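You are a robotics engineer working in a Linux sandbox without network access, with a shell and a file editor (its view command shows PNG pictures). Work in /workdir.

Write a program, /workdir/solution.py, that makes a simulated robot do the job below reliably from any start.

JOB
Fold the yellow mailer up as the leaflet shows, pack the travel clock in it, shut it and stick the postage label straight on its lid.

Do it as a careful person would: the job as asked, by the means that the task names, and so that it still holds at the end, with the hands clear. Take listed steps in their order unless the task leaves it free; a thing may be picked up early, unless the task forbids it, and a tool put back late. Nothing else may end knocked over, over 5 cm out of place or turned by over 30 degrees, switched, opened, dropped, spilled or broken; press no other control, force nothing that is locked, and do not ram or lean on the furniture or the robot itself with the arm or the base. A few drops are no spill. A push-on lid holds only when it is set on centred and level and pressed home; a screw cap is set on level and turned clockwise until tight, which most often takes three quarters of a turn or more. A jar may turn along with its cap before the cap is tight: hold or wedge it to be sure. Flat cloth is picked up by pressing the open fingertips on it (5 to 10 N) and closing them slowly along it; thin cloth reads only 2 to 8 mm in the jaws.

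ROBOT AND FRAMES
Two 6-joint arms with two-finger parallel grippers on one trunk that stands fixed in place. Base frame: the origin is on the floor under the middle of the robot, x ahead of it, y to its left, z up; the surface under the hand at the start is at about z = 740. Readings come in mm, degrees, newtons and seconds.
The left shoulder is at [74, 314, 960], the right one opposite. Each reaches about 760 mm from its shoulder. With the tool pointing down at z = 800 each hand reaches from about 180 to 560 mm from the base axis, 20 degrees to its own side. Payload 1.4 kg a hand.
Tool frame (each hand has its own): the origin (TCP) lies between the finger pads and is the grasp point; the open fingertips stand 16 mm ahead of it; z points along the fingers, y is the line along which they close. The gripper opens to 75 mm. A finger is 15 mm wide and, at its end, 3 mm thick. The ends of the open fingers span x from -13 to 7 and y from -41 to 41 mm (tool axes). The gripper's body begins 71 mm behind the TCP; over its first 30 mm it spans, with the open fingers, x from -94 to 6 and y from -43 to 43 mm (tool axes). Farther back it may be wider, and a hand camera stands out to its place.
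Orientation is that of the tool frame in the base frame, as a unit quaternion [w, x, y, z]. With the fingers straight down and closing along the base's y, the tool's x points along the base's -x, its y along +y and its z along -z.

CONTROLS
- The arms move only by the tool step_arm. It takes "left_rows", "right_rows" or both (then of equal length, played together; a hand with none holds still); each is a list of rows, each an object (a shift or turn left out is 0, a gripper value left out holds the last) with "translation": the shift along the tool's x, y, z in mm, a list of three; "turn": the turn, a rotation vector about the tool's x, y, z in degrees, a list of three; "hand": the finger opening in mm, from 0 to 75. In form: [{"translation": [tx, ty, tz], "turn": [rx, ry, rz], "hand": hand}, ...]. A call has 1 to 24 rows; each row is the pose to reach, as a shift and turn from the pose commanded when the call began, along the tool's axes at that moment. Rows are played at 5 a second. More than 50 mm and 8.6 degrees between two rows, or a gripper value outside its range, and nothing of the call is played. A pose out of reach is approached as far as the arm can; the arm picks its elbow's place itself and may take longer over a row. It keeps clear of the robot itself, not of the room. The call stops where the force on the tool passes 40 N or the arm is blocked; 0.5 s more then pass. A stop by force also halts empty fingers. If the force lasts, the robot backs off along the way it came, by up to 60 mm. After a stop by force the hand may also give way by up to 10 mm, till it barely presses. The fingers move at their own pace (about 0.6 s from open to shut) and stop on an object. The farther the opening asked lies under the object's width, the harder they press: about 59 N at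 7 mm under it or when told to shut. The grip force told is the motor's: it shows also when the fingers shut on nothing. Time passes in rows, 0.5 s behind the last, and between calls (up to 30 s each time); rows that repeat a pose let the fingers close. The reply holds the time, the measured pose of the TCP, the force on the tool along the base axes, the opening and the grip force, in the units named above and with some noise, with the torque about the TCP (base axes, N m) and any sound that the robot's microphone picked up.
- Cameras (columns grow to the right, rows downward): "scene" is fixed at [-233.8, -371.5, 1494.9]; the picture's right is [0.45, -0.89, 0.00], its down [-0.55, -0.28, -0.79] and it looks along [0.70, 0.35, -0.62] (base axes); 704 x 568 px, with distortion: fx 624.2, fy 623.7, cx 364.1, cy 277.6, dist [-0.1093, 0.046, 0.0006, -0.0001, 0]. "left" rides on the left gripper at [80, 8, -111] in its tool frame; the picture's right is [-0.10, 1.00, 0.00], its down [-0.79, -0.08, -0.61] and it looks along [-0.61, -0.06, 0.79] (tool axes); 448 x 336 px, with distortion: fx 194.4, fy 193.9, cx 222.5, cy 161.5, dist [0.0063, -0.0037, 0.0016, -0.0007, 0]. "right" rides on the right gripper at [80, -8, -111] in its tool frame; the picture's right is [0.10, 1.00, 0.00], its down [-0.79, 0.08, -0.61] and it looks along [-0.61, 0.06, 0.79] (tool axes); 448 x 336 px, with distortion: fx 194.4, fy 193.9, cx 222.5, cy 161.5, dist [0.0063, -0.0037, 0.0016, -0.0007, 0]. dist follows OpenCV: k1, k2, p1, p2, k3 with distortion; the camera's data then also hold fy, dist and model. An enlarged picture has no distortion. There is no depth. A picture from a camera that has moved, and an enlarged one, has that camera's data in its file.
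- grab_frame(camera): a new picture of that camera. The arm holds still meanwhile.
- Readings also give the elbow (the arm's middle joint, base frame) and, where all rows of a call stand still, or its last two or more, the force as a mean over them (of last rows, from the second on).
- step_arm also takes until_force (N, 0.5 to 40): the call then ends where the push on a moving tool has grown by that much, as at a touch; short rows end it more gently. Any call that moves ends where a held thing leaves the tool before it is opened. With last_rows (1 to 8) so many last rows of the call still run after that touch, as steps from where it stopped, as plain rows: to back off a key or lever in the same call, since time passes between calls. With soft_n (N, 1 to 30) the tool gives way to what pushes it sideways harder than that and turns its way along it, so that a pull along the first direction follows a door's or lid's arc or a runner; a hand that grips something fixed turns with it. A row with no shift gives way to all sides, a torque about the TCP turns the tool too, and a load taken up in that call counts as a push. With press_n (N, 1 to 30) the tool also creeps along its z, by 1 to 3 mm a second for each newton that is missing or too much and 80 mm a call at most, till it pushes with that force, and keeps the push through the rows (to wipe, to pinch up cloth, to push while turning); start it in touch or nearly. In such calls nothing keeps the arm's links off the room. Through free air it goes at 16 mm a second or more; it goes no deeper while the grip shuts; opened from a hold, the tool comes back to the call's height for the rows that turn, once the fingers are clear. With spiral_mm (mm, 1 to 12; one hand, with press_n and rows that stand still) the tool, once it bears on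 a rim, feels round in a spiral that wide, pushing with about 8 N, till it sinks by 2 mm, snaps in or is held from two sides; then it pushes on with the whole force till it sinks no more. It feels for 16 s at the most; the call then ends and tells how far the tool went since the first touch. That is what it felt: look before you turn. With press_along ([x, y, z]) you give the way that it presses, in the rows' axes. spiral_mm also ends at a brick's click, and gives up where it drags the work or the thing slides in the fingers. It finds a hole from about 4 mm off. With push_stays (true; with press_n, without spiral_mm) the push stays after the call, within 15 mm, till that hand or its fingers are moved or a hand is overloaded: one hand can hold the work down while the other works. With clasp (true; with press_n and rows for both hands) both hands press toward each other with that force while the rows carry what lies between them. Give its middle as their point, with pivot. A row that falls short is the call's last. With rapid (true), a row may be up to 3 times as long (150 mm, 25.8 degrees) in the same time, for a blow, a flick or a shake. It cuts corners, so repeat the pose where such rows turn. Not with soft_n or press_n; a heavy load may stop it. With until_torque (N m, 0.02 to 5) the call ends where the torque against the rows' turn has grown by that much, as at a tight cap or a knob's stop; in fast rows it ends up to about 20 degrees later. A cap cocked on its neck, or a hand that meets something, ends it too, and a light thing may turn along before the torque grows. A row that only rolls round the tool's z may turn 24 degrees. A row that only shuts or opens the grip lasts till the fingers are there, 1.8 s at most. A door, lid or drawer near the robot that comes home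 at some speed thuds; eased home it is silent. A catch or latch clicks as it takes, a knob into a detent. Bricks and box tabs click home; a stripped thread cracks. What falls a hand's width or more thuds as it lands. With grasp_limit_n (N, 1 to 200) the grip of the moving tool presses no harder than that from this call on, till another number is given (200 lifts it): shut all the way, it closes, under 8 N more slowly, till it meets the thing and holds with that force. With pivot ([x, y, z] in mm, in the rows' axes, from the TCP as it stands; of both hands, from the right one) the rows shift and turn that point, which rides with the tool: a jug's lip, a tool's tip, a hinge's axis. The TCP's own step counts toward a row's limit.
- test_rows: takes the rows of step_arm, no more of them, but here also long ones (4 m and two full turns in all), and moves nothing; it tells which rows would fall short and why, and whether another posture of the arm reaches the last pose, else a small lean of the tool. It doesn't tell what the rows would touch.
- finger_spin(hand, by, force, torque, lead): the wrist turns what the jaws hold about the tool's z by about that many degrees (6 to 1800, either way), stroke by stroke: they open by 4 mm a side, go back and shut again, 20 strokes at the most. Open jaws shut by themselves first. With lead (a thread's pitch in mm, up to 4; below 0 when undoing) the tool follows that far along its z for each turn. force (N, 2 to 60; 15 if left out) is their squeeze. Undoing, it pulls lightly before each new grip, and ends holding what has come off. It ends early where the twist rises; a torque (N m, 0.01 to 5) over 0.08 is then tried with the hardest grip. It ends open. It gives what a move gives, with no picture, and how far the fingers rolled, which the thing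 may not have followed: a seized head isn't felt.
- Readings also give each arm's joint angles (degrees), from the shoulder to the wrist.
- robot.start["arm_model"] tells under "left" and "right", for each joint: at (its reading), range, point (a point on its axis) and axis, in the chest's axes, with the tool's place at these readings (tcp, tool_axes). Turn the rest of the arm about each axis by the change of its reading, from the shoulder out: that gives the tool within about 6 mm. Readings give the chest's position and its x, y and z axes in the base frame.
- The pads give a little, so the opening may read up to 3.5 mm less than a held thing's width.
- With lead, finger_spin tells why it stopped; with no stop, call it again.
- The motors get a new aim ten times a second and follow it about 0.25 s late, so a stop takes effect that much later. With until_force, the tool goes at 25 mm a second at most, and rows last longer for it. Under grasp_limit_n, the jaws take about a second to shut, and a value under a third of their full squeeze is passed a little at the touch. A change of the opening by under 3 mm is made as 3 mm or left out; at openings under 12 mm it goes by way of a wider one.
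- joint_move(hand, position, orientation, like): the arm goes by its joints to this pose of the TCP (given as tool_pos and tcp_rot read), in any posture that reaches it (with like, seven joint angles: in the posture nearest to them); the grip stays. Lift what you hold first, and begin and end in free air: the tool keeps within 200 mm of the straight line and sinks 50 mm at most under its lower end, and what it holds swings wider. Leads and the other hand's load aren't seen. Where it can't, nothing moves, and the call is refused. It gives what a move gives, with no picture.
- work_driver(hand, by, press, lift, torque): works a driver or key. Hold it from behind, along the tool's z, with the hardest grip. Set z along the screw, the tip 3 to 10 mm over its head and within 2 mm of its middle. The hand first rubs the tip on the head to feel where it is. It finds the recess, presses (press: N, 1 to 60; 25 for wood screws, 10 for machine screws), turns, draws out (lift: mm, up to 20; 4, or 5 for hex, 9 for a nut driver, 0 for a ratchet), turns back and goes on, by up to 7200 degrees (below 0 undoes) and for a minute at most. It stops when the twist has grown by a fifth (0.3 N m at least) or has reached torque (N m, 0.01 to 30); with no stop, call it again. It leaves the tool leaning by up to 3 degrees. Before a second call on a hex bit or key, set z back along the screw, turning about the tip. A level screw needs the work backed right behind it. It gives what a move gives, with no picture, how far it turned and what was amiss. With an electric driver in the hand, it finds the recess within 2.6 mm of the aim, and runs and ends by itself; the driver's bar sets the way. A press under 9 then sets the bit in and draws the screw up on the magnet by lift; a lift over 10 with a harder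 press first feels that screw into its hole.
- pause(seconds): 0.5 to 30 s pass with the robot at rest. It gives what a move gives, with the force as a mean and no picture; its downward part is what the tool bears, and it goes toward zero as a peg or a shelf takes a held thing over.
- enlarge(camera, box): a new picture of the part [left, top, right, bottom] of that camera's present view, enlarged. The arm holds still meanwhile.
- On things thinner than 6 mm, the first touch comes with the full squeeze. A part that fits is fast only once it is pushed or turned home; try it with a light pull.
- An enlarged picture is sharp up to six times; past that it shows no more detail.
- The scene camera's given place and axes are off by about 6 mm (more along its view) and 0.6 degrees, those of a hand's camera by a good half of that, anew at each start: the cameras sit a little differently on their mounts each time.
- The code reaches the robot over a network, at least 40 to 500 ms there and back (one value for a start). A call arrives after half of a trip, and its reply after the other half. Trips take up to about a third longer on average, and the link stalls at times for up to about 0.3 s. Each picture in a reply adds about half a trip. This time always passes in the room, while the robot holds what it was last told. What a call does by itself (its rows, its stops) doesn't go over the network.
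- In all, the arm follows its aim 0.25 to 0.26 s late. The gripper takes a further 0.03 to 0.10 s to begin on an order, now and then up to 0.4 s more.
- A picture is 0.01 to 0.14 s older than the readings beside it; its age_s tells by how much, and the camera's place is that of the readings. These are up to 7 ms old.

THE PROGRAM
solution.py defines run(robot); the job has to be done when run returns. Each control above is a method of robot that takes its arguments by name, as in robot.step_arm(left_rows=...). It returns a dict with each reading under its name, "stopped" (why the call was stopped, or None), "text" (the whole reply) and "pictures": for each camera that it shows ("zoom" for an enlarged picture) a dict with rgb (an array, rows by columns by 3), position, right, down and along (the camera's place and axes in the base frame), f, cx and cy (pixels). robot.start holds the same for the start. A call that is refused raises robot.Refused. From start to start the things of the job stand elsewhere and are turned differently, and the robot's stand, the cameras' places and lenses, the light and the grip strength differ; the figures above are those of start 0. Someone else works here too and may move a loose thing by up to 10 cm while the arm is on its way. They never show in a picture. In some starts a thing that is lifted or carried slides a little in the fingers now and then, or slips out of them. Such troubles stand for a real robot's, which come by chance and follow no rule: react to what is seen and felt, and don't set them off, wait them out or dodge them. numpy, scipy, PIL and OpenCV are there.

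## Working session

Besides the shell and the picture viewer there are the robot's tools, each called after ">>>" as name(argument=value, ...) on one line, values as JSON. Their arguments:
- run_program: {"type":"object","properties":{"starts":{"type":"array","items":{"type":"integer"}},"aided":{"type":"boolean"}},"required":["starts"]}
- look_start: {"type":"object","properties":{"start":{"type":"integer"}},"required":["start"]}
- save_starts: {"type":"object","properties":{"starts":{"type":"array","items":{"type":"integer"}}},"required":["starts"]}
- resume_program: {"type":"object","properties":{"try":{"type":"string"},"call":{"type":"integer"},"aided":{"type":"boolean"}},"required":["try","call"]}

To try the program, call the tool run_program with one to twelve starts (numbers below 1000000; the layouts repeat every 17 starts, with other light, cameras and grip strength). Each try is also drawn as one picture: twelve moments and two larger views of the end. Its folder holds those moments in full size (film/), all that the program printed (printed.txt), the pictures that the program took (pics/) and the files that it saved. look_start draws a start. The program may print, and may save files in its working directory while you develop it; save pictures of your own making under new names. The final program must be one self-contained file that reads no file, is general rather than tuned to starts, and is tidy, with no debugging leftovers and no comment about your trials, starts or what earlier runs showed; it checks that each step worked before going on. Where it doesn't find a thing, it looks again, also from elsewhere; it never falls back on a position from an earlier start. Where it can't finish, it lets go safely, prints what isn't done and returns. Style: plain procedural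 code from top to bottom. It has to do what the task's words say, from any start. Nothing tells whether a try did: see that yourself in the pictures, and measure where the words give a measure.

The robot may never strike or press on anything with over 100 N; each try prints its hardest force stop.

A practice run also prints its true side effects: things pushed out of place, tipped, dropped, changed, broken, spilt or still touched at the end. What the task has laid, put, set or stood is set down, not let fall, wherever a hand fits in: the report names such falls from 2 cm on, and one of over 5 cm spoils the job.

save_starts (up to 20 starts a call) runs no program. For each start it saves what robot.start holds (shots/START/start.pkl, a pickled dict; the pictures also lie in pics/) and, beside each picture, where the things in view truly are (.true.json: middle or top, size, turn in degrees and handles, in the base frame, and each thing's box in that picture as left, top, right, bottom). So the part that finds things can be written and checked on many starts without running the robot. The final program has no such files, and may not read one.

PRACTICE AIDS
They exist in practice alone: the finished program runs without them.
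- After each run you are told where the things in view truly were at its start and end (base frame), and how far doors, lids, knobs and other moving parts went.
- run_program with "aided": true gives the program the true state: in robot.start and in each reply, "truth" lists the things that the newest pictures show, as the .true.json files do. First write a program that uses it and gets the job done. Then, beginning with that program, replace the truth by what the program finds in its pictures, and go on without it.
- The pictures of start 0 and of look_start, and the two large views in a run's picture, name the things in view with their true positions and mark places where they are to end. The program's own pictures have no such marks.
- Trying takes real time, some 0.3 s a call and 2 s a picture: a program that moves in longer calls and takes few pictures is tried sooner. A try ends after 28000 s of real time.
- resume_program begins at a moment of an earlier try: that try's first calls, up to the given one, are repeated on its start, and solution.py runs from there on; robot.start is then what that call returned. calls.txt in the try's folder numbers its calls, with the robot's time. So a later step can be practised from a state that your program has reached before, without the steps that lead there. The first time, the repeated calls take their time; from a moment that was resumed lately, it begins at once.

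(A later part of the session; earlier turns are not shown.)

```bash
cd /workdir && cat src/g_fold.py
```

```text
# ---------------------------------------------------------------- folding

# A crease springs back the less, the longer it is held.
SET_TIME = 15


def own(side, p):
    """A point or direction in the mailer's frame, given with x toward the hand's own side."""
    return np.array([SIGN[side] * p[0], p[1], p[2]], float)


def pad(side, gap=0, x=6.5, z=17.4):
    """A point on the outer finger's pad (the inner finger's with a negative gap); by default its foremost corner."""
    return np.array([x, -SIGN[side] * gap / 2, z])


def at(side, p, heading=90, lean=0, tilt=0, point=None):
    """Tool pose that puts a point of the tool at a place on the mailer (x toward the hand's own side)."""
    return S['M'] @ tip_at(own(side, p), rot(Z, 90) @ hand_axes(side, heading, lean, tilt), pad(side) if point is None else point)


def raised(T, height):
    return pose([0, 0, height]) @ T


def rise(side, height, hand=None):
    go(side, raised(S['aim'][side], height), hand)


def parked(side):
    return at(side, (165, -20, 135), 60, 25)


def shifted(T, x=0, y=0, z=0):
    """A pose shifted along the mailer's axes."""
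    return pose(S['M'][:3, :3] @ [x, y, z]) @ T


def hold_down(side, x, y, gap=50, lean=40, force=16, heading=90, before=0, z=CARD):
    """Press the mailer on the table with both fingertips, coming down that much before the place."""
    T = at(side, (x, y, z), heading, lean)
    go(side, [shifted(T, 0, -before, 70), shifted(T, 0, -before, 12), raised(T, 8)], gap)
    go(side, [raised(T, -1), (T, -force * Z)], rows=3)


def let_up(side, height=70, before=0):
    T = S['aim'][side]
    go(side, [(T, S['push'][side][2] / 2 * Z), T, raised(T, 3), raised(T, 8), shifted(T, 0, -before, 12), shifted(T, 0, -before, height)])


def catch_edge(side, x, y, heading, finger, gap, force):
    """Get a fingertip under a flat panel: press the pad on its edge and rock the finger on the table."""
    inward = finger * np.array([-cosd(heading), -sind(heading), 0])
    push = own(side, force * inward)

    def stance(past, z, lean=0, tilt=10, turn=10):
        return at(side, np.array([x, y, z]) + past * inward, heading + finger * turn, lean, finger * tilt, pad(side, finger * gap))
    go(side, [stance(-11, 50), stance(-10, 8)], gap)
    go(side, [(stance(past, 0), share * push - 2.5 * Z) for past, share in ((-10, 0), (2, .4), (-1, 1))], mm=4, rows=3)
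    go(side, [(stance(-1, 0, 22, 10, 9), push - 1.5 * Z), (stance(1, 0, 38, 26, 0), push)], rows=4)


def turn_up(side, x, y, heading, finger, length, force, top, seconds=0, start=0):
    """Get a finger behind a panel's free edge, turn the panel up about its crease and let it spring back."""
    gap = 40
    inward = finger * np.array([-cosd(heading), -sind(heading), 0])

    def stance(a, load=1, back=0):
        out, along = sind(a) * Z - cosd(a) * inward, cosd(a) * Z + sind(a) * inward
        overlap = np.interp(a, [45, 85], [5, 10]) * out if start < 10 else 12 * (sind(max(a, 60)) * Z - cosd(max(a, 60)) * inward)
        p = np.array([x, y, CARD / 2]) + (length - back) * inward + length * out - overlap - 2 * along
        push = force * np.interp(a, [0, 130], [.75, 1.3]) * along - np.interp(a, [20, 45, 85], [3.5, 2.2, 0]) * out
        tilt = finger * np.interp(a, [50, 95, 130], [26, 0, -10])
        return at(side, p, heading, 38, tilt, pad(side, finger * gap)), own(side, load * push)
    if start < 10:
        catch_edge(side, x, y, heading, finger, gap, force + 3.6)
    else:
        outside = stance(start, 0, 20)[0]
        go(side, [raised(outside, 28), outside], gap)
        go(side, [stance(start, 0), stance(start + 3, .8)], mm=6, rows=2)
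    go(side, [stance(a) for a in np.linspace(max(25, start), top, int(top / 12))], mm=6)
    if seconds:
        wait(seconds)
    go(side, [stance(.85 * top, .6), stance(.7 * top, .3), stance(.55 * top, 0), stance(.35 * top, 0), stance(.35 * top, 0, 22)], rows=2)


def reach_axes(side, places):
    """An orientation, as upright as may be, in which the shut fingertips reach all these places with room to spare."""
    for lean in (10, 0, 22, 34, -10):
        for heading in (30, 60, 5, 85):
            R = hand_axes(side, heading, lean)
            if all(wrist_points(side, tip_at(p + d, R)) is not None for p in places for d in (0, 70 * Z, (-25, 0, -25))):
                return R
    return None


def touch_spots(goal):
    """For each hand a spot on the flat blank, far from the other hand's, with its way to the goal and the hand's orientation."""
    spots = [(x, y, CARD) for x, y in mirrored([(115, 0), (165, 0), (105, 75), (60, -70), (55, 150), (30, 205)])]
    here, there, middle = apply(S['M'], spots), apply(goal, spots), apply(S['M'], [0, 50, 0])

    def rank(pair):
        apart = min(here[pair[0], 1] - here[pair[1], 1], there[pair[0], 1] - there[pair[1], 1], 215)
        return .2 * np.linalg.norm(here[pair] - middle, axis=1).sum() + .3 * np.linalg.norm(here[pair].mean(0) - middle) - apart
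    for pair in sorted(map(list, np.ndindex(len(spots), len(spots))), key=rank)[:14]:
        turns = [reach_axes(side, [1.2 * here[k] - .2 * there[k], 1.35 * there[k] - .35 * here[k]]) for side, k in zip(SIDES, pair)]
        if all(R is not None for R in turns):
            return zip(SIDES, here[pair], there[pair] - here[pair], turns)
    raise Failed('the flat mailer is out of reach')


def slide_blank(goal):
    """Drag the flat blank to a place with two fingertips. It follows them by about 70 %, so go in strokes."""
    marks = [(-110, 0, 0), (110, 0, 0), (0, 150, 0)]
    for _ in range(14):
        miss = np.linalg.norm(apply(goal, marks) - apply(S['M'], marks), axis=1).max()
        if miss < 14:
            return
        downs, strokes = [], []
        for side, p, d, R in touch_spots(between(S['M'], goal, min(1, 80 / miss))):
            A, B = tip_at(p - .2 * d, R, pad(side)), tip_at(p + 1.2 * d + 4 * d / miss, R, pad(side))
            push = S['M'][:3, :3].T @ (2.2 * d / max(np.linalg.norm(d), 8) - 6 * Z)
            downs.append([raised(A, 60), raised(A, 8)])
            strokes.append([(A, -6 * Z), (A, push), (B, push), (B, -4 * Z), raised(B, 12)])
        move(*downs, hands=(0, 0))
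        move(*strokes, mm=15, rows=2)
        find_blank()
    raise Failed('the flat mailer could not be slid to the working place')


def slide_box(goal):
    """Slide the mailer to a place: between both hands once its side walls stand, else by its raised front wall."""
    if {'left outer', 'right outer'} <= S['locked']:
        for M, stops, mm in ((S['M'], ((135, 70, 0), (110, 28, 0)), 35), (S['M'], ((91, 28, 0), (90, 28, 3)), 6),
                             (goal, ((90, 28, 3),), 8), (goal, ((90, 28, 0), (110, 28, 0), (135, 70, 0)), 15)):
            S['M'] = M
            move(*[[(at(side, (x, 0, z), 90, 44, 0, pad(side, 0, -3)), own(side, -force * X), 60) for x, z, force in stops]
                   for side in SIDES], mm=mm, rows=3)
        return
    T = at('right', (45, -51.5 - 35 * cosd(S['angles']['front']), 35), 90, 28, S['angles']['front'] - 90)
    move(parked('left'), raised(T, 50), hands=(None, 30))
    go('right', [T, (T, None, 0)], rows=3)
    go('right', goal @ inv(S['M']) @ T, mm=8, rows=3)
    S['M'] = goal
    back_out('right')


def raise_wing():
    move(at('left', (140, 110, 80), 10, 5, 10), at('right', (60, 135, 90), 90, 35))
    hold_down('right', 35, 148, 70, 35, 20)
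    turn_up('left', 116.8, 156, 0, 1, 40.2, 2.4, 88)
    rise('left', 50)
    let_up('right', 70)
    S['angles']['left wing'] = 45


def break_creases():
    """Lift the blank by its left wing against the held front wall, then against the held floor."""
    def handle(a, crease=51.5, x=92, load=0):
        T = S['M'] @ about([0, crease, CARD / 2], X, a) @ inv(S['M']) @ on_panel('left wing', -x, 158)
        return T @ tip_at([0, 0, 0], rot(Z, 4) @ axes(X, x=-Y)), load * np.array([0, -sind(a), cosd(a)])

    def drag(x):
        S['M'] = flat(x, S['place'][1, 3], -90)
        go('left', handle(0), mm=10, rows=3)
    move(raised(handle(0, x=150)[0], 40), at('right', (60, -60, 90), 90, 38))
    go('left', [handle(0, x=135), handle(0)], 22, mm=20)
    grip('left', 0)
    drag(max(S['place'][0, 3], S['edge'] + 82))
    hold_down('right', 30, -70, 14, 38, 20)
    go('left', [handle(a, -51.5, load=1) for a in (15, 30, 45, 57, 68, 68, 68, 68)] + [handle(a, -51.5) for a in (54, 40, 26)], mm=25)
    let_up('right', 50)
    go('left', handle(0), mm=25)
    drag(S['place'][0, 3])
    hold_down('right', 0, 5, 50, 38, 16)
    go('left', [handle(a, load=1.8) for a in (15, 32, 50, 68)], mm=15, hold=10)
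    go('left', [handle(50), handle(33)], mm=15)
    grip('left', 22)
    go('left', handle(33, x=150))
    let_up('right', 90)
    rise('left', 50)
    S['angles'].update(front=27, back=32)


def twist_wing(side, angle, rest):
    """Take a wing of the upright lid by its faces and turn it to an angle, then back to where it will rest."""
    def handle(a, r=27):
        T = on_panel(name, SIGN[side] * (76.6 + r), 163, angles={name: a})
        return T @ pose(R=axes(own(side, (-1, -1, 0)), x=own(side, (1, -1, 0))))
    name = side + ' wing'
    now = S['angles'].get(name, 0)
    go(side, [raised(handle(now, 75), 15), handle(now)], 36)
    grip(side, 0)
    go(side, [handle(a) for a in np.linspace(now, angle, 9)[1:]], hold=8)
    go(side, [handle(a) for a in np.linspace(angle, rest, 4)[1:]])
    grip(side, 30)
    go(side, raised(handle(rest, 75), 15))
    S['angles'][name] = rest


def set_back_wall():
    def behind(a, x=86):
        r, drop = (133, 20) if a < 90 else (113, 0)
        T = at('right', (x, 56 + r * cosd(a), r * sind(a) - drop), np.interp(a, [45, 90], [90, 100]), 38)
        return T, np.interp(a - rest, [0, 15, 100], [0, 1.6, 2.1]) * np.array([0, -sind(max(a, 90)), cosd(max(a, 90))])
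    rest = S['angles']['back']
    first = pose(S['M'][:3, 1] * 16) @ behind(rest)[0]
    move(at('left', (180, 0, 90), 90, 35), [at('right', (120, 40, 120), 90, 38), pose(S['M'][:3, :3] @ [25, 0, 55]) @ first])
    hold_down('left', 172, 0, 70, 35, 25)
    go('right', first, 0)
    go('right', [behind(a) for a in np.linspace(rest, 90, 5)], mm=15)
    go('right', [behind(a) for a in np.linspace(102, 148, 5)], mm=15)
    wait(SET_TIME)
    go('right', [(behind(a)[0], None) for a in (130, 110, 90, 68)] + [behind(68, 140)[0]], mm=20)
    let_up('left')
    S['angles']['back'] = 82


def watch(side, target=(70, 0, 25), heading=45, lean=28, distance=120):
    """Tool pose from which the hand's camera sees a place past the fingertips."""
    return at(side, target, heading, lean, point=[0, 0, 16 + distance])


def set_front_wall():
    move(at('left', (100, -35, 90), 70, 34), at('right', (90, -70, 90), 90, 38))
    hold_down('left', 42, 11, 14, 36, 25, 70, 35)
    turn_up('right', 45, -99.6, 90, -1, 48.1, 4, 146, SET_TIME, S['angles']['front'])
    rise('right', 60)
    go('right', parked('right'))
    let_up('left', 70, 30)
    S['angles']['front'] = 82


def hold_floor(side):
    """Press on the floor between the front and back walls, and make room for it with the other hand."""
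    go(OTHER[side], at(OTHER[side], (160, -25, 110), 45, 20))
    hold_down(side, 45, -12, 24, 31, 20, 81, 9)


def fold_ear(side, wall):
    """Sweep an ear far past its right angle with a fingertip, low down so that its wall stays put."""
    def stance(a, load=1, r=39, wider=0):
        T = inv(S['M']) @ on_panel(name, SIGN[side] * (84.9 + r), np.interp(a, [0, 70], [63, 70]) * way, -2, {name: a})
        if wall == 'back':
            posture = 0, np.interp(a, [0, 50], [0, 38]), 26
        else:
            posture = 88, np.interp(a, [0, 80], [20, 44]), np.interp(a, [60, 120], [-27, -12])
        gap = 0 if wall == 'back' else 32 + wider
        return at(side, own(side, T[:3, 3]), *posture, pad(side, -gap, 3)), load * np.interp(a, [0, 15, 130], [0, 1, 1.5]) * T[:3, 2], gap
    name, way = '%s %s ear' % (side, wall), 1 if wall == 'back' else -1
    first = stance(-14, 0, 66, 20)
    go(side, [(raised(first[0], 60), *first[1:]), first, stance(-21, 0, 42, 20)])
    go(side, [stance(a) for a in (0, 20, 40, 60, 80, 100, 116, 130)], rows=2)
    wait(SET_TIME)
    go(side, [stance(115, .5), stance(90, 0), stance(65, 0), stance(45, 0), raised(stance(45)[0], 60)])
    S['angles'][name] = 83


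def fold_ears(side):
    hold_floor(OTHER[side])
    if S['angles'][side + ' wing'] > 22:
        twist_wing(side, -25, 5)
    for wall in ('front', 'back'):
        if S['angles']['%s %s ear' % (side, wall)] < 72:
            go(side, at(side, (150, -25, 105), 50, 20))
            fold_ear(side, wall)
    go(side, watch(side, (95, 0, 25), 60))
    let_up(OTHER[side])


def raise_side_wall(side):
    hold_floor(OTHER[side])
    turn_up(side, 193, 0, 0, 1, 104.5, 1.1, 95)
    rise(side, 60)
    let_up(OTHER[side])
    S['angles'].update({side + ' outer': 43, side + ' top': 3, side + ' inner': 3})


def rolling(side, outer, roll, tilt, force, gap, r=41, inward=0):
    """The hand with its inner fingertip on the inner wall, at these angles of the outer wall and of the roll."""
    top = min(.7 * roll, 75)
    T = inv(S['M']) @ on_panel(side + ' inner', SIGN[side] * (143.1 + r), 0, -2,
                               {side + ' outer': outer, side + ' top': top, side + ' inner': roll - top})
    return at(side, own(side, T[:3, 3]), 0, 34, tilt, pad(side, -gap)), force * T[:3, 2] - own(side, inward * X), gap


def roll_side_wall(side):
    """Stand the side wall up with the inner finger and roll it over the ears."""
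    rest, roll = S['angles'][side + ' outer'], S['angles'][side + ' top'] + S['angles'][side + ' inner']
    if roll < 45:
        first = rolling(side, max(rest - 18, 10), 0, 22, 0, 14, 56)
        go(side, [raised(first[0], 50), first], 14)
        go(side, [rolling(side, *p) for p in ((rest - 5, 0, 22, .5, 14, 41, 1), (70, 8, 20, 1.1, 14), (86, 16, 15, 1.2, 14))], mm=10)
        go(side, [rolling(side, 86, 16 + gap / 8, 15, 1.2, gap) for gap in range(20, 57, 6)])
        way = [(86, 50, 15, 1.5, 56), (86, 75, 15, 1.8, 56), (86, 95, 15, 2, 56)]
    else:
        first = rolling(side, rest - 6, roll - 6, 24, 0, 64)
        go(side, [raised(first[0], 40), first], 64)
        way = [(rest + 6, roll, 24, 1, 52), (78, roll, 18, 1.8, 52)]
    go(side, [rolling(side, *p) for p in way + [(86, 110, 15, 2.2, 56), (86, 125, 15, 2.2, 56), (88, 135, 10, 1, 45)]], mm=6)


def pinch_side_wall(side):
    way = [rolling(side, 89, a, tilt, 1, gap) for a, tilt, gap in ((150, 6, 34), (162, 3, 26))]
    go(side, way + [(at(side, (84, 0, 11), 0, 33, 1), -2 * Z, gap) for gap in (18, 0)], rows=3)
    grip(side, 0, grasp_limit_n=30)


def stand_wall(side, wall):
    """Take the front or back wall by its ear and turn it upright."""
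    def handle(a, bend=70):
        R = axes(-way * own(side, (sind(lean), cosd(lean), 0)), x=way * own(side, X))
        return on_panel(ear, SIGN[side] * (124 + 3 * way), 69 * way, angles={wall: a, ear: bend}) @ tip_at([0, 0, 0], R, pad(side))
    way, now, ear = 1 if wall == 'back' else -1, S['angles'][wall], '%s %s ear' % (side, wall)
    lean = 31 + 12 * way
    go(side, [handle(90) @ pose(-50 * Z), handle(now)], 30)
    grip(side, 0)
    go(side, [(handle(a), -f * Z) for a, f in ((now, 3), ((now + 90) / 2, 8), (91, 10), (90, 1))] + [handle(90, 86)], rows=2)
    grip(side, 22)
    go(side, [handle(90, 80) @ pose(-20 * Z), handle(90, 68) @ pose(-50 * Z)])
    S['angles'][wall] = max(now, 82)


def seating(side, a, gap=None):
    return at(side, (80, -3, 11 - a / 8), 0, 31, -a, pad(side, -(gap or 9 + .6 * a)))


def seat_tab(side):
    """Rock the pinch inward: the inner fingertip rubs the inner wall down until its tab sits in the slot."""
    go(side, (S['aim'][side], -10 * Z), rows=3, grasp_limit_n=36)
    for angles in ((4, 8), (12, 16), (20, 24)):
        go(side, [(seating(side, a), own(side, (2, 0, -18))) for a in angles], rows=3)


def leave_side_wall(side):
    go(side, (S['aim'][side], -3 * Z), rows=3)
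    grip(side, 30, 3)
    go(side, seating(side, 20, 34), 42, rows=2, grasp_limit_n=200)
    go(side, [at(side, (82, -5, 40), 0, 34, -5), at(side, (86, -5, 80), 0, 34)], 60)


def lock_side_wall(side):
    """Roll a side wall over the ears and seat its tab; the other hand stands the front and back walls up if they are still loose."""
    other, clicks = OTHER[side], S['clicks']
    loose = [wall for wall in ('front', 'back') if wall not in S['locked']]
    hold_floor(other)
    roll_side_wall(side)
    S['angles'].update({side + ' outer': 52, side + ' top': 33, side + ' inner': 70, side + ' front ear': 82, side + ' back ear': 82})
    let_up(other, 52)
    for wall in loose:
        stand_wall(other, wall)
    go(other, parked(other))
    pinch_side_wall(side)
    for again in range(3):
        if again:
            go(side, (seating(side, 0), -6 * Z), rows=4, grasp_limit_n=30)
        for wall in loose:
            stand_wall(other, wall)
        go(other, parked(other))
        seat_tab(side)
        if S['clicks'] > clicks:
            S['locked'] |= {side + part for part in (' outer', ' top', ' inner', ' front ear', ' back ear')} | {'front', 'back'}
            S['angles'].update(dict.fromkeys(S['locked'], 90))
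            break
    leave_side_wall(side)
```

```bash
cd /workdir && cat src/h_shut.py src/j_main.py
```

```text
# ---------------------------------------------------------------- shutting

def on_lid(T, lid=None):
    """A tool pose that was laid out for an upright lid, carried to the lid as it stands or to another angle of it."""
    upright = on_panel('lid', 0, 0, angles={'back': 90, 'lid': 0})
    return on_panel('lid', 0, 0, angles=None if lid is None else {'lid': lid}) @ inv(upright) @ T


def on_wing(a, r, out=0):
    """A point of the upright lid's wing, bent by a, that far from its crease and from its middle plane."""
    return 76.6 + r * cosd(a) + out * sind(a), 51.5 - r * sind(a) + out * cosd(a), 110


def on_tuck(a, r, out=0):
    return 0, 51.5 - r * sind(a) + out * cosd(a), 149 + r * cosd(a) + out * sind(a)


def fold_wing(side):
    """While the other hand holds the upright lid, turn a wing forward in the grip, then fold it far under between the fingers."""
    def handle(a, r=17):
        return on_lid(at(side, on_wing(a, r), 90 - a, 50, 0, pad(side, 0, -2)))

    def fork(*stops):
        move(**{side: [(on_lid(at(side, (x, 51.5 - depth, 110), 90, 55, 0, pad(side, -gap, -2))), own(side, -force * X), gap)
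                       for x, depth, gap, force in stops],
                other: [(hold, own(side, (force, 0, -3))) for *_, force in stops]}, rows=3)
    name, other = side + ' wing', OTHER[side]
    now, hold = S['angles'][name], on_lid(at(other, (52, 51.5, 165), 90, 58))
    move(**{side: [raised(handle(now, 70), 15), handle(now)], other: [hold @ pose(-50 * Z), hold]}, hands=(36, 36))
    move(**{side: handle(now), other: hold}, hands=(0, 0), rows=2)
    go(side, [handle(a) for a in np.linspace(now, 100, 7)[1:]], hold=10)
    go(side, [handle(78), handle(54)])
    grip(side, 26)
    go(side, handle(54, 58))
    fork((126, 18, 34, 0), (97, 19, 34, .4), (88, 25, 36, 1.6), (77, 28, 36, 3), (64, 27, 34, 3.3), (53, 24, 25, 3))
    wait(SET_TIME)
    fork((58, 53, 60, 0), (125, 53, 60, 0))
    go(other, [(hold, None, 0), (hold, None, 30), hold @ pose(-50 * Z)], rows=3)
    S['angles'][name] = 83


def back_out(side, gap=30, way=50):
    T = S['aim'][side]
    go(side, [T, (T, None, gap), T @ pose(-way * Z)], rows=3)


def bend_tuck():
    """While the left hand holds the lid by its wing, turn the tuck flap forward in the grip and push it on with the upper finger."""
    def wing(a):
        return on_lid(at('left', on_wing(a, 25), 90 - a, 58, 0, pad('left', 0, -2)))

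    def stance(a, gap=0, force=0, r=25):
        T = on_lid(at('right', np.add(on_tuck(a, r, gap / 12), 30 * X), 90, 32, -min(a, 72), pad('right', gap)))
        return T, force * np.array([0, np.interp(a, [70, 110], [-.2, .2]), -1]), gap
    now = S['angles']['tuck']
    move(parked('left'), parked('right'))
    move([wing(82) @ pose(-50 * Z), wing(82)], at('right', (80, 20, 230), 90, 40), hands=(36, 40))
    grip('left', 0)
    go('right', [stance(now)[0] @ pose(-50 * Z), stance(now)[0]])
    grip('right', 0)
    go('right', [stance(a) for a in np.linspace(now, 72, 7)[1:]], hold=5)
    go('right', [stance(*p) for p in ((78, 8, 3, 26), (85, 16, 5, 28), (98, 26, 5.5, 29), (112, 30, 5.5, 29))], rows=3)
    wait(8)
    go('right', [stance(*p) for p in ((95, 30, 3, 29), (72, 34, 0, 29), (45, 40, 0, 31))], rows=3)
    go('right', [shifted(S['aim']['right'], 70, 0, 10), parked('right')])
    go('left', wing(92), rows=3)
    back_out('left')
    S['angles']['tuck'] = 62


def forked(lid, tuck, r, gap, inward=0, closing=0):
    """The open fingers over the lid's edge, the near one on the tuck flap, pushing toward the lid's crease and round it."""
    T = at('right', np.add(on_tuck(tuck, r, 2), 14 * X), 90, 34, lid + np.interp(lid, [5, 75], [8, -48]), pad('right', -gap))
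    return on_lid(T, lid), rot(X, lid) @ [0, -closing, -inward], gap


def fork_tuck():
    """Slip the open fingers over the lid's edge, which folds the tuck flap under."""
    lid, tuck = S['angles']['lid'], min(S['angles']['tuck'], 78)
    first = forked(lid, tuck - 14, 32, 48)
    go('right', [shifted(first[0], 70, 0, 35), raised(first[0], 25), first], 48)
    for stop in ((tuck + 3, 32, 46, 3, .5), (86, 31, 44, 5), (103, 30, 38, 5.5), (121, 29, 27, 5.5)):
        go('right', forked(lid, *stop), rows=3)


def back_box():
    """Set the left fingers on the table behind the mailer, so that it cannot slide away."""
    def stance(x, y, z):
        return at('left', (x, y, z), 90, 36, 12)
    go('left', [stance(120, 85, 90), stance(30, 80, 30), stance(-20, 72, 10), stance(-20, 57, 7)], 0)
    go('left', [stance(-20, 57, -1), (stance(-20, 57, 0), -14 * Z)], rows=3)


def lower_lid():
    """Carry the lid down in the fork until its flap is behind the front wall."""
    def carry(*angles):
        go('right', [forked(a, 120, 29, 27 + a / 30, 4.5, 2.5) for a in angles], mm=7)

    def pressing(lid, tilt, gap, force):
        return on_lid(at('right', (14, 53, 122), 90, 34, lid + tilt, pad('right', gap)), lid), -force * np.array([0, cosd(lid), 1]), gap
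    lid = S['angles']['lid']
    move(parked('left'), [parked('right'), at('right', (120, -10, 205), 90, 36)])
    if lid > 20:
        back_box()
    fork_tuck()
    if lid <= 20:
        carry(14, 26)
        back_box()
    for a in (36, 46, 56, 64, 72):
        if a > lid:
            carry(a)
    go('right', [pressing(*p) for p in ((77, -44, 31, 3.5), (80, -35, 36, 3.5))], rows=4)
    wait(4)
    go('right', [pressing(80, -30, 42, 0), raised(pressing(80, -20, 50, 0)[0], 70)], rows=3)
    go('right', parked('right'))
    let_up('left', 30, -15)
    go('left', [shifted(S['aim']['left'], -130, 0, 50), parked('left')])
    S['angles'].update({'lid': 78, 'tuck': 98, 'left wing': 88, 'right wing': 88})


def press_lid():
    move(parked('left'), at('right', (0, -30, 100), 20, 22), hands=(None, 50))
    hold_down('right', 0, -32, 50, 22, 12, 0, z=51)
    wait(5)
    let_up('right', 50)
    S['angles'].update(lid=90, tuck=90)


# ---------------------------------------------------------------- the job

def inspect(ranges=None, shapes=()):
    """Look at the mailer with both hands, from other places too if it is not made out."""
    low, shapes = S['angles']['back'] < 55, [dict(S['angles']), *shapes]
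    for aside, heading, distance in ((0, 45, 120), (25, 25, 150), (35, 65, 140)):
        move(*[watch(side, (70 + aside, 70 * low, 25), heading, 28, distance) for side in SIDES], hands=(75, 75))
        views = [prepare(look(side)) for side in SIDES]
        if survey(views, ranges or {}, shapes) > .7:
            return views
    raise Failed('the mailer is not in the shape expected')


def keep_in_place():
    """Bring the mailer back to the working place if it has wandered off."""
    off = inv(S['place']) @ S['M']
    if S['angles']['front'] > 65 and not (abs(off[0, 3]) < 12 and -7 < off[1, 3] < 18 and abs(yaw_of(off)) < 4):
        attempt(slide_box, S['place'])
        inspect()


def attempt(step, *args):
    """Do a step; where an arm is held up, let go and give None."""
    try:
        return step(*args)
    except Halted:
        let_go()


def achieve(least, ranges, step, *args):
    """Repeat a step until the pictures show these creases folded at least so far."""
    for _ in range(5):
        keep_in_place()
        before = dict(S['angles'])
        attempt(step, *args)
        halfway = {name: (angle + S['angles'][name]) / 2 for name, angle in before.items()}
        inspect({**{name: (-8, 100) for name in least}, **ranges}, [before, halfway])
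        if all(S['angles'][name] >= angle for name, angle in least.items()):
            return
    raise Failed('these parts would not stay folded: ' + ', '.join(least))


def table_edge(views):
    """How far ahead the table begins, in front of the working place."""
    x, y = np.meshgrid(np.arange(210, max(apply(S['M'], RIM)[:, 0].min() + 20, 240), 2), np.arange(-40, 161, 20))
    edges = []
    for view in views:
        light = np.log(10 + sample(np.float32(view['rgb'].max(2)), project(view, np.dstack([x, y, np.full(x.shape, TABLE)]))))
        places, heights = strongest(light[:, 6:] - light[:, :-6], x[0, 3:-3])
        edges += list(np.where(heights > .15, places, 0))
    return np.median(edges)


def prepare_table():
    """Slide the blank to where both hands reach all round it, clear of the label feeder and of the clock."""
    calibrate(4, 45)
    feeder = apply(seek('right', spot_label, 'label'), [(e[0], e[1] + 39, 0) for e in edge_points(rectangle([120, 124]), 8)])
    clock = seek('left', spot_clock, 'clock')[:3, 3]
    S['edge'] = table_edge(find_blank())
    x = np.clip(S['edge'] + 52, 365, 380)
    least = np.max(feeder[:, 1] + np.interp(feeder[:, 0] - x, [5, 40, 170, 200], [282, 238, 226, 130]))
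    most = clock[1] - np.interp(clock[0] - x, [70, 120], [265, 205])
    y = np.clip(max(least, min(50, most)), 0, 200)
    note('place', S['edge'], least, most, x, y)
    if y > most:
        move_clock([x + 120, max(clock[1], y + 225)])
        find_blank()
    S['place'] = flat(x, y, -90)
    slide_blank(flat(max(328, S['edge'] + 12), y, -90))
    calibrate(11, 0)


def raise_walls():
    achieve({'left wing': 30}, {}, raise_wing)
    achieve({'back': 22, 'front': 11}, {'left wing': (20, 72)}, break_creases)
    achieve({'back': 70}, {'lid': (-8, 24), 'left wing': (20, 72)}, set_back_wall)
    achieve({'front': 70}, {}, set_front_wall)


def close_sides():
    S['place'][0, 3] = np.interp(S['place'][1, 3], [110, 190], [388, 380])
    for side in SIDES:
        ranges = {'front': (58, 86), 'back': (62, 86), side + ' wing': (-20, 60)}
        achieve({side + ' front ear': 60, side + ' back ear': 60}, ranges, fold_ears, side)
    for side in SIDES:
        for _ in range(3):
            if S['angles'][side + ' outer'] < 25:
                achieve({side + ' outer': 25}, {}, raise_side_wall, side)
            achieve({}, {side + ' outer': (0, 92), side + ' inner': (0, 120)}, lock_side_wall, side)
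            if side + ' outer' in S['locked']:
                break
        else:
            raise Failed('the %s wall did not click home' % side)


def pack():
    S['place'] = flat(380, np.clip(S['place'][1, 3], 20, 90), -90)
    for _ in range(4):
        keep_in_place()
        pack_clock()
        if clock_packed(inspect()):
            return
    raise Failed('the clock did not get into the mailer')


def shut():
    for side in SIDES:
        achieve({side + ' wing': 68}, {}, fold_wing, side)
    achieve({'tuck': 50}, {'lid': (-8, 24)}, bend_tuck)
    achieve({'lid': 66}, {'tuck': (30, 102)}, lower_lid)
    achieve({'lid': 85}, {}, press_lid)


def stick_label():
    for _ in range(3):
        L = take_label()
        if L is not None:
            lay_label(L)
            if all(fit_label(view, label_goal()) is None for view in inspect()):
                raise Failed('the label does not lie flat on the lid')
            return
    raise Failed('the label could not be taken from the feeder')


def let_go():
    """Open both hands and take them up and away."""
    for side in SIDES:
        resync(side)
    for way in ('open', 'back', 'up', 'away'):
        for side in SIDES:
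            T, gap = S['aim'][side], min(opening(side) + 25, 75)
            stop = {'open': (T, None, gap), 'back': raised(T @ pose(-25 * Z), 15), 'up': raised(T, max(0, 930 - T[2, 3])),
                    'away': (tip_at([300, 50 - SIGN[side] * 270, 970], hand_axes(side, 20, 15)), None, 75)}[way]
            try:
                go(side, stop, rows=3, grasp_limit_n=200)
            except Halted:
                resync(side)
    for side in SIDES:
        S['reply'] = S['robot'].joint_move(hand=side, position=S['cmd'][side][:3, 3].tolist(), like=S['reply'][side + '_joint angles'],
                                           orientation=np.roll(Rotation.from_matrix(S['cmd'][side][:3, :3]).as_quat(), 1).tolist())


def run(robot):
    steps = [(prepare_table, 'laying out the blank'), (raise_walls, 'raising the front and back walls'),
             (close_sides, 'closing the side walls'), (pack, 'packing the clock'), (shut, 'shutting the lid'),
             (stick_label, 'sticking on the label')]
    begin(robot)
    try:
        while steps:
            steps[0][0]()
            steps.pop(0)
        print('The mailer is folded, packed, shut and labelled.')
    except (Failed, robot.Refused) as trouble:
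        print('Stopped: %s. Not done: %s.' % (trouble, ', '.join(name for _, name in steps)))
    let_go()
```

```bash
cd /workdir && cat src/i_things.py
```

```text
# ---------------------------------------------------------------- the clock and the label

CLOCK = np.array([72., 50., 24.])
LABEL = np.array([60., 84.])
FEEDER_TOP = TABLE + 75


def rectangle(size):
    return np.array([(-1, -1), (1, -1), (1, 1), (-1, 1)]) * np.asarray(size)[:2] / 2


def blue_mask(view):
    rgb = cv2.GaussianBlur(view['rgb'].astype(np.float32), (0, 0), .7) + 8
    rgb /= np.median(rgb[rgb.min(2) >= np.percentile(rgb.min(2), 80)], axis=0)
    return (rgb[..., 2] > 1.3 * rgb[..., 0]) & (rgb[..., 2] > 1.08 * rgb[..., 1]) & (rgb[..., 0] < .6) & (hand_mask(view) == 0)


def spot_clock(view):
    """The clock's pose in a picture, from the outline of its blue case; None if it is not in full view."""
    turns = np.arange(0, 360, 10)
    ways = np.c_[cosd(turns), sind(turns)]
    case = np.array([(*(c + r * w), z) for c in rectangle(CLOCK - 10) for w in ways[::3] for r, z in ((3, 0), (5, 4), (5, 20), (3, 24))])
    best = (1.2, None)
    for contour in sorted(cv2.findContours(np.uint8(blue_mask(view)), cv2.RETR_EXTERNAL, cv2.CHAIN_APPROX_NONE)[0], key=len)[-3:]:
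        if len(contour) < 40:
            continue
        extent = (contour[:, 0] @ ways.T).max(0) + .3
        centre = on_level(view, contour[:, 0], TABLE + CLOCK[2] / 2).mean(0)
        mm = np.linalg.norm(centre - view['pose'][:3, 3]) / view['f']

        def misses(x):
            return np.r_[((project(view, apply(flat(*x), case)) @ ways.T).max(0) - extent) * mm, (x[3] - TABLE) / 2]
        for yaw in (0, 45, 90, 135):
            fit = least_squares(misses, [*centre[:2], yaw, TABLE], max_nfev=20)
            best = min(best, (np.sqrt(np.mean(fit.fun ** 2)) / max(1, mm), flat(*fit.x[:3])), key=lambda b: b[0])
    return best[1]


def fit_label(view, L, reaches=(10, 6, 3, 2)):
    """Fit the edges of the flat label, which is bright in blue against the feeder and the mailer alike."""
    edges = np.array(edge_points(rectangle(LABEL), 3))
    points, out = (np.c_[part, np.zeros(len(edges))] for part in (edges[:, :2], edges[:, 2:]))
    blue, hands = cv2.GaussianBlur(view['rgb'][..., 2].astype(np.float32), (0, 0), .7), hand_mask(view)
    mm = np.linalg.norm(L[:3, 3] - view['pose'][:3, 3]) / view['f']
    for reach in reaches:
        steps = np.arange(-4 * reach - 8, 4 * reach + 9) * max(mm, .5) / 2
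        line = project(view, apply(L, points[:, None] + steps[:, None] * out[:, None]))
        b = sample(blue, line)
        shift, height = strongest(b[:, 6:-10] - np.maximum(b[:, 10:-6], np.maximum(b[:, 13:-3], b[:, 16:])), steps[8:-8])
        ok = (height > .2 * np.percentile(b, 85)) & (sample(hands, line).max(1) == 0)
        if ok.sum() < 40:
            return None

        def misses(d):
            return np.r_[(((apply(flat(*d[:3], 0), points) - points) * out).sum(1) + d[3] - shift)[ok], d[3]]
        fit = least_squares(misses, np.zeros(4), loss='cauchy', f_scale=reach / 5, bounds=([-30, -30, -30, -1.5], [30, 30, 30, 1.5]))
        L = L @ flat(*fit.x[:3], 0)
    return L if (np.abs(fit.fun[:-1]) < max(.8, .6 * mm)).sum() > .5 * len(edges) else None


def spot_label(view):
    """The pose of the label on its dark feeder in a picture, its y axis pointing away from its free end; or None."""
    cell = 3
    x, y = np.meshgrid(np.arange(150, 800, cell), np.arange(-600, 600, cell))
    q = project(view, np.dstack([x, y, np.full(x.shape, FEEDER_TOP)])).astype(np.float32)
    light = cv2.dilate(view['rgb'].max(2), np.ones((2, 2)))
    vote = np.clip(6 * (light / np.percentile(light, 90) - .55), -1, 1) * (hand_mask(view) == 0) * ~yellow_mask(view)
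    votes = cv2.remap(np.float32(vote), q[..., 0], q[..., 1], cv2.INTER_LINEAR)
    best = (.45, None)
    for yaw in range(0, 360, 6):
        scores = []
        for size, centre, sign in ((LABEL, (0, 0), 1), ((24, 70), (-45, 25), -1), ((24, 70), (45, 25), -1), ((100, 30), (0, 61), -1)):
            shape = np.zeros((71, 71), np.float32)
            cv2.fillPoly(shape, [np.int32((rectangle(size) + centre) @ rot(Z, yaw)[:2, :2].T / cell + 35.5)], 1)
            scores.append(cv2.filter2D(votes, -1, sign * shape / shape.sum(), borderType=cv2.BORDER_CONSTANT))
        _, score, _, (col, row) = cv2.minMaxLoc((np.min(scores, 0) + np.mean(scores, 0)) / 2)
        if score > best[0]:
            best = (score, flat(x[row, col], y[row, col], yaw, FEEDER_TOP))
    return None if best[1] is None else fit_label(view, best[1])


def seek(side, spot, name):
    """Look for a thing on a hand's own side of the table, from one place after another."""
    for x, y, heading, lean in ((315, 300, 0, 24), (400, 250, 0, 24), (260, 370, 0, 5), (380, 360, -15, 30), (330, 170, 25, 15)):
        go(side, tip_at([x, 50 - SIGN[side] * y, 915], hand_axes(side, heading, lean)), 75)
        T = spot(look(side))
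        if T is not None:
            return T
    raise Failed('the %s was not found' % name)


def clock_grip(C):
    """A tool pose that takes the clock across its width, and how much it leans along its length."""
    first = wrap(-yaw_of(C) - 20, 180) + 20
    for lean, tilt in ((12, 0), (24, 0), (12, -15), (12, 15), (24, -25), (24, 25)):
        for heading in (first, wrap(first + 180)):
            T = tip_at(apply(C, [0, 0, 6]), hand_axes('left', heading, lean, tilt))
            if all(wrist_points('left', raised(T, z), 75) is not None for z in (0, 50)):
                return T, lean
    raise Failed('the clock is out of reach')


def holds_clock():
    return 43 < opening('left') < 56


def take_clock():
    C = seek('left', spot_clock, 'clock')
    for height in (90, 48, 48, 48):
        go('left', raised(clock_grip(C)[0], height), 75, hold=2)
        before, C = C, spot_clock(look('left'))
        if C is None:
            return None
        if height < 50 and np.linalg.norm(C[:3, 3] - before[:3, 3]) < 6:
            break
    T, lean = clock_grip(C)
    go('left', [raised(T, 26), T], mm=10)
    grip('left', 38, 7, grasp_limit_n=45)
    go('left', raised(T, 12), mm=5)
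    if holds_clock():
        return lean
    go('left', T, 75, rows=3, grasp_limit_n=200)
    return None


def set_clock_down(ways):
    """Carry the clock along these ways, as long as it stays in the fingers, and let it go at the end of the last."""
    for way in ways + [(ways[-1], -2 * Z)]:
        if holds_clock():
            go('left', way, mm=15, rows=3)
    go('left', S['aim']['left'], 58, rows=4, grasp_limit_n=200)
    go('left', S['aim']['left'] @ pose(-62 * Z))


def move_clock(place):
    if take_clock() is not None:
        T = tip_at([*place, TABLE + 6], S['aim']['left'][:3, :3])
        set_clock_down([raised(T, 12), T])
    rise('left', 50, 75)


def pack_clock():
    """Carry the clock low over the table, then lower it into the mailer along the open lid."""
    move(parked('left'), parked('right'))
    lean = take_clock()
    if lean is None:
        rise('left', 100, 75)
        return
    T = at('left', (0, -4, CARD + 8), 90, lean, np.clip(85 - S['angles']['back'] - S['angles']['lid'], -13, -6), TIP)
    over = T @ pose(-60 * np.array([sind(lean), 0, cosd(lean)]))
    set_clock_down([[shifted(over, -190, -20, -48), shifted(over, -150, -15, -48)], shifted(over, -140, -15), [shifted(over, 0, -15), over], T])
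    go('left', [shifted(S['aim']['left'], 0, -25, 10), shifted(S['aim']['left'], -90, -25, 30), parked('left')])


def clock_packed(views):
    for view in views:
        floor = np.zeros(view['yellow'].shape, np.uint8)
        fill_convex(floor, view, apply(S['M'], np.c_[rectangle([160, 100]), np.full(4, CARD + CLOCK[2])]))
        if blue_mask(view)[floor > 0].sum() > .015 * floor.sum():
            return True
    return False


def label_grip(L, skew, pitch, y=-24, z=0, point=TIP):
    """Tool pose with the fingers over and under the label's near end."""
    return L @ tip_at([0, y, z], rot(X, -pitch) @ axes([-sind(skew), cosd(skew), 0], y=-Z), point)


def label_goal(slope=0):
    """The label's place on the lid, its near end raised by an angle."""
    return S['M'] @ pose([21, 1.5, 50]) @ about([0, LABEL[1] / 2, 0], X, -slope)


def label_posture(L):
    """How the fingers may stand to the label so that they reach both the feeder and the lid."""
    for pitch in (30, 36, 42):
        for skew in (-10, 0, -18, 10, -26, 20):
            if all(wrist_points('right', label_grip(P, skew, pitch + 2, y, z), 20) is not None
                   for P in (L, label_goal()) for y, z in ((-20, 0), (-50, 8), (-15, 70))):
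                return skew, pitch
    raise Failed('the label is out of reach')


def take_label():
    """Peel the label off the feeder and hold it over the lid. Gives its pose there, or None if it is not in the fingers."""
    def lower_pad(y, z, gap):
        return label_grip(L, skew, pitch, y, z, [0, gap / 2, 2]), None, gap
    L = seek('right', spot_label, 'label')
    for lean in (20, 32):
        go('right', tip_at(L[:3, 3], hand_axes('right', np.clip(yaw_of(L) + 90, -25, 25), lean), [0, 0, 125]), hold=1)
        near = spot_label(look('right'))
        if near is not None:
            L = near
            break
    skew, pitch = label_posture(L)
    T = lower_pad(-42, -9, 34)[0]
    go('right', [raised(T @ pose(-20 * Z), 70), raised(T @ pose(-32 * Z), 25), T @ pose(-30 * Z), T], 34, rows=3)
    go('right', [lower_pad(-42, 2, 24), lower_pad(-41, 5, 12), lower_pad(-40, 7, 0), lower_pad(-40, 7, 0)], rows=3)
    go('right', [label_grip(L, skew, pitch + 3, -13, z) for z in (53, 80)], mm=6)
    hover = label_grip(label_goal(), skew, pitch + 2, -11, 56)
    move(watch('left', (-30, 14, 55), 97, 35, 140), [shifted(hover, 110, 0, 45), raised(hover, 15), hover], hands=(75, None), hold=2)
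    return fit_label(look('left'), tool('right') @ inv(label_grip(np.eye(4), skew, -6)), (16, 10, 6, 3, 2))


def lay_label(L):
    """Set the label's far edge on the lid, roll it down, and press it on all over."""
    T = label_goal(np.degrees(np.arccos(L[2, 2]))) @ inv(L) @ S['aim']['right']
    held = apply(inv(L) @ S['aim']['right'], TIP)
    way = [tip_at(apply(label_goal(a), held), T[:3, :3]) for a in (38, 28, 16, 6)]
    go('right', [raised(way[0], 10)] + way, mm=4)
    hold_down('left', -19, 16, 28, 42, 6, 98, z=50)
    go('right', way[-1] @ pose(-5 * Y), 14, rows=3)
    go('right', [shifted(S['aim']['right'], x, y) for x, y in ((3, -22), (50, -24))], mm=4)
    go('right', shifted(S['aim']['right'], 90, 30, 60))
    go('right', parked('right'))
    for x, y in ((0, -13), (-18, -18), (18, -18), (18, 21), (-18, 21)):
        T = at('left', (x - 21, y, 50), 90, 30)
        go('left', [S['aim']['left'], raised(S['aim']['left'], 20), raised(T, 20), raised(T, 3), (T, -8 * Z)], rows=2, hold=2)
    let_up('left', 40)
    go('left', parked('left'))
```

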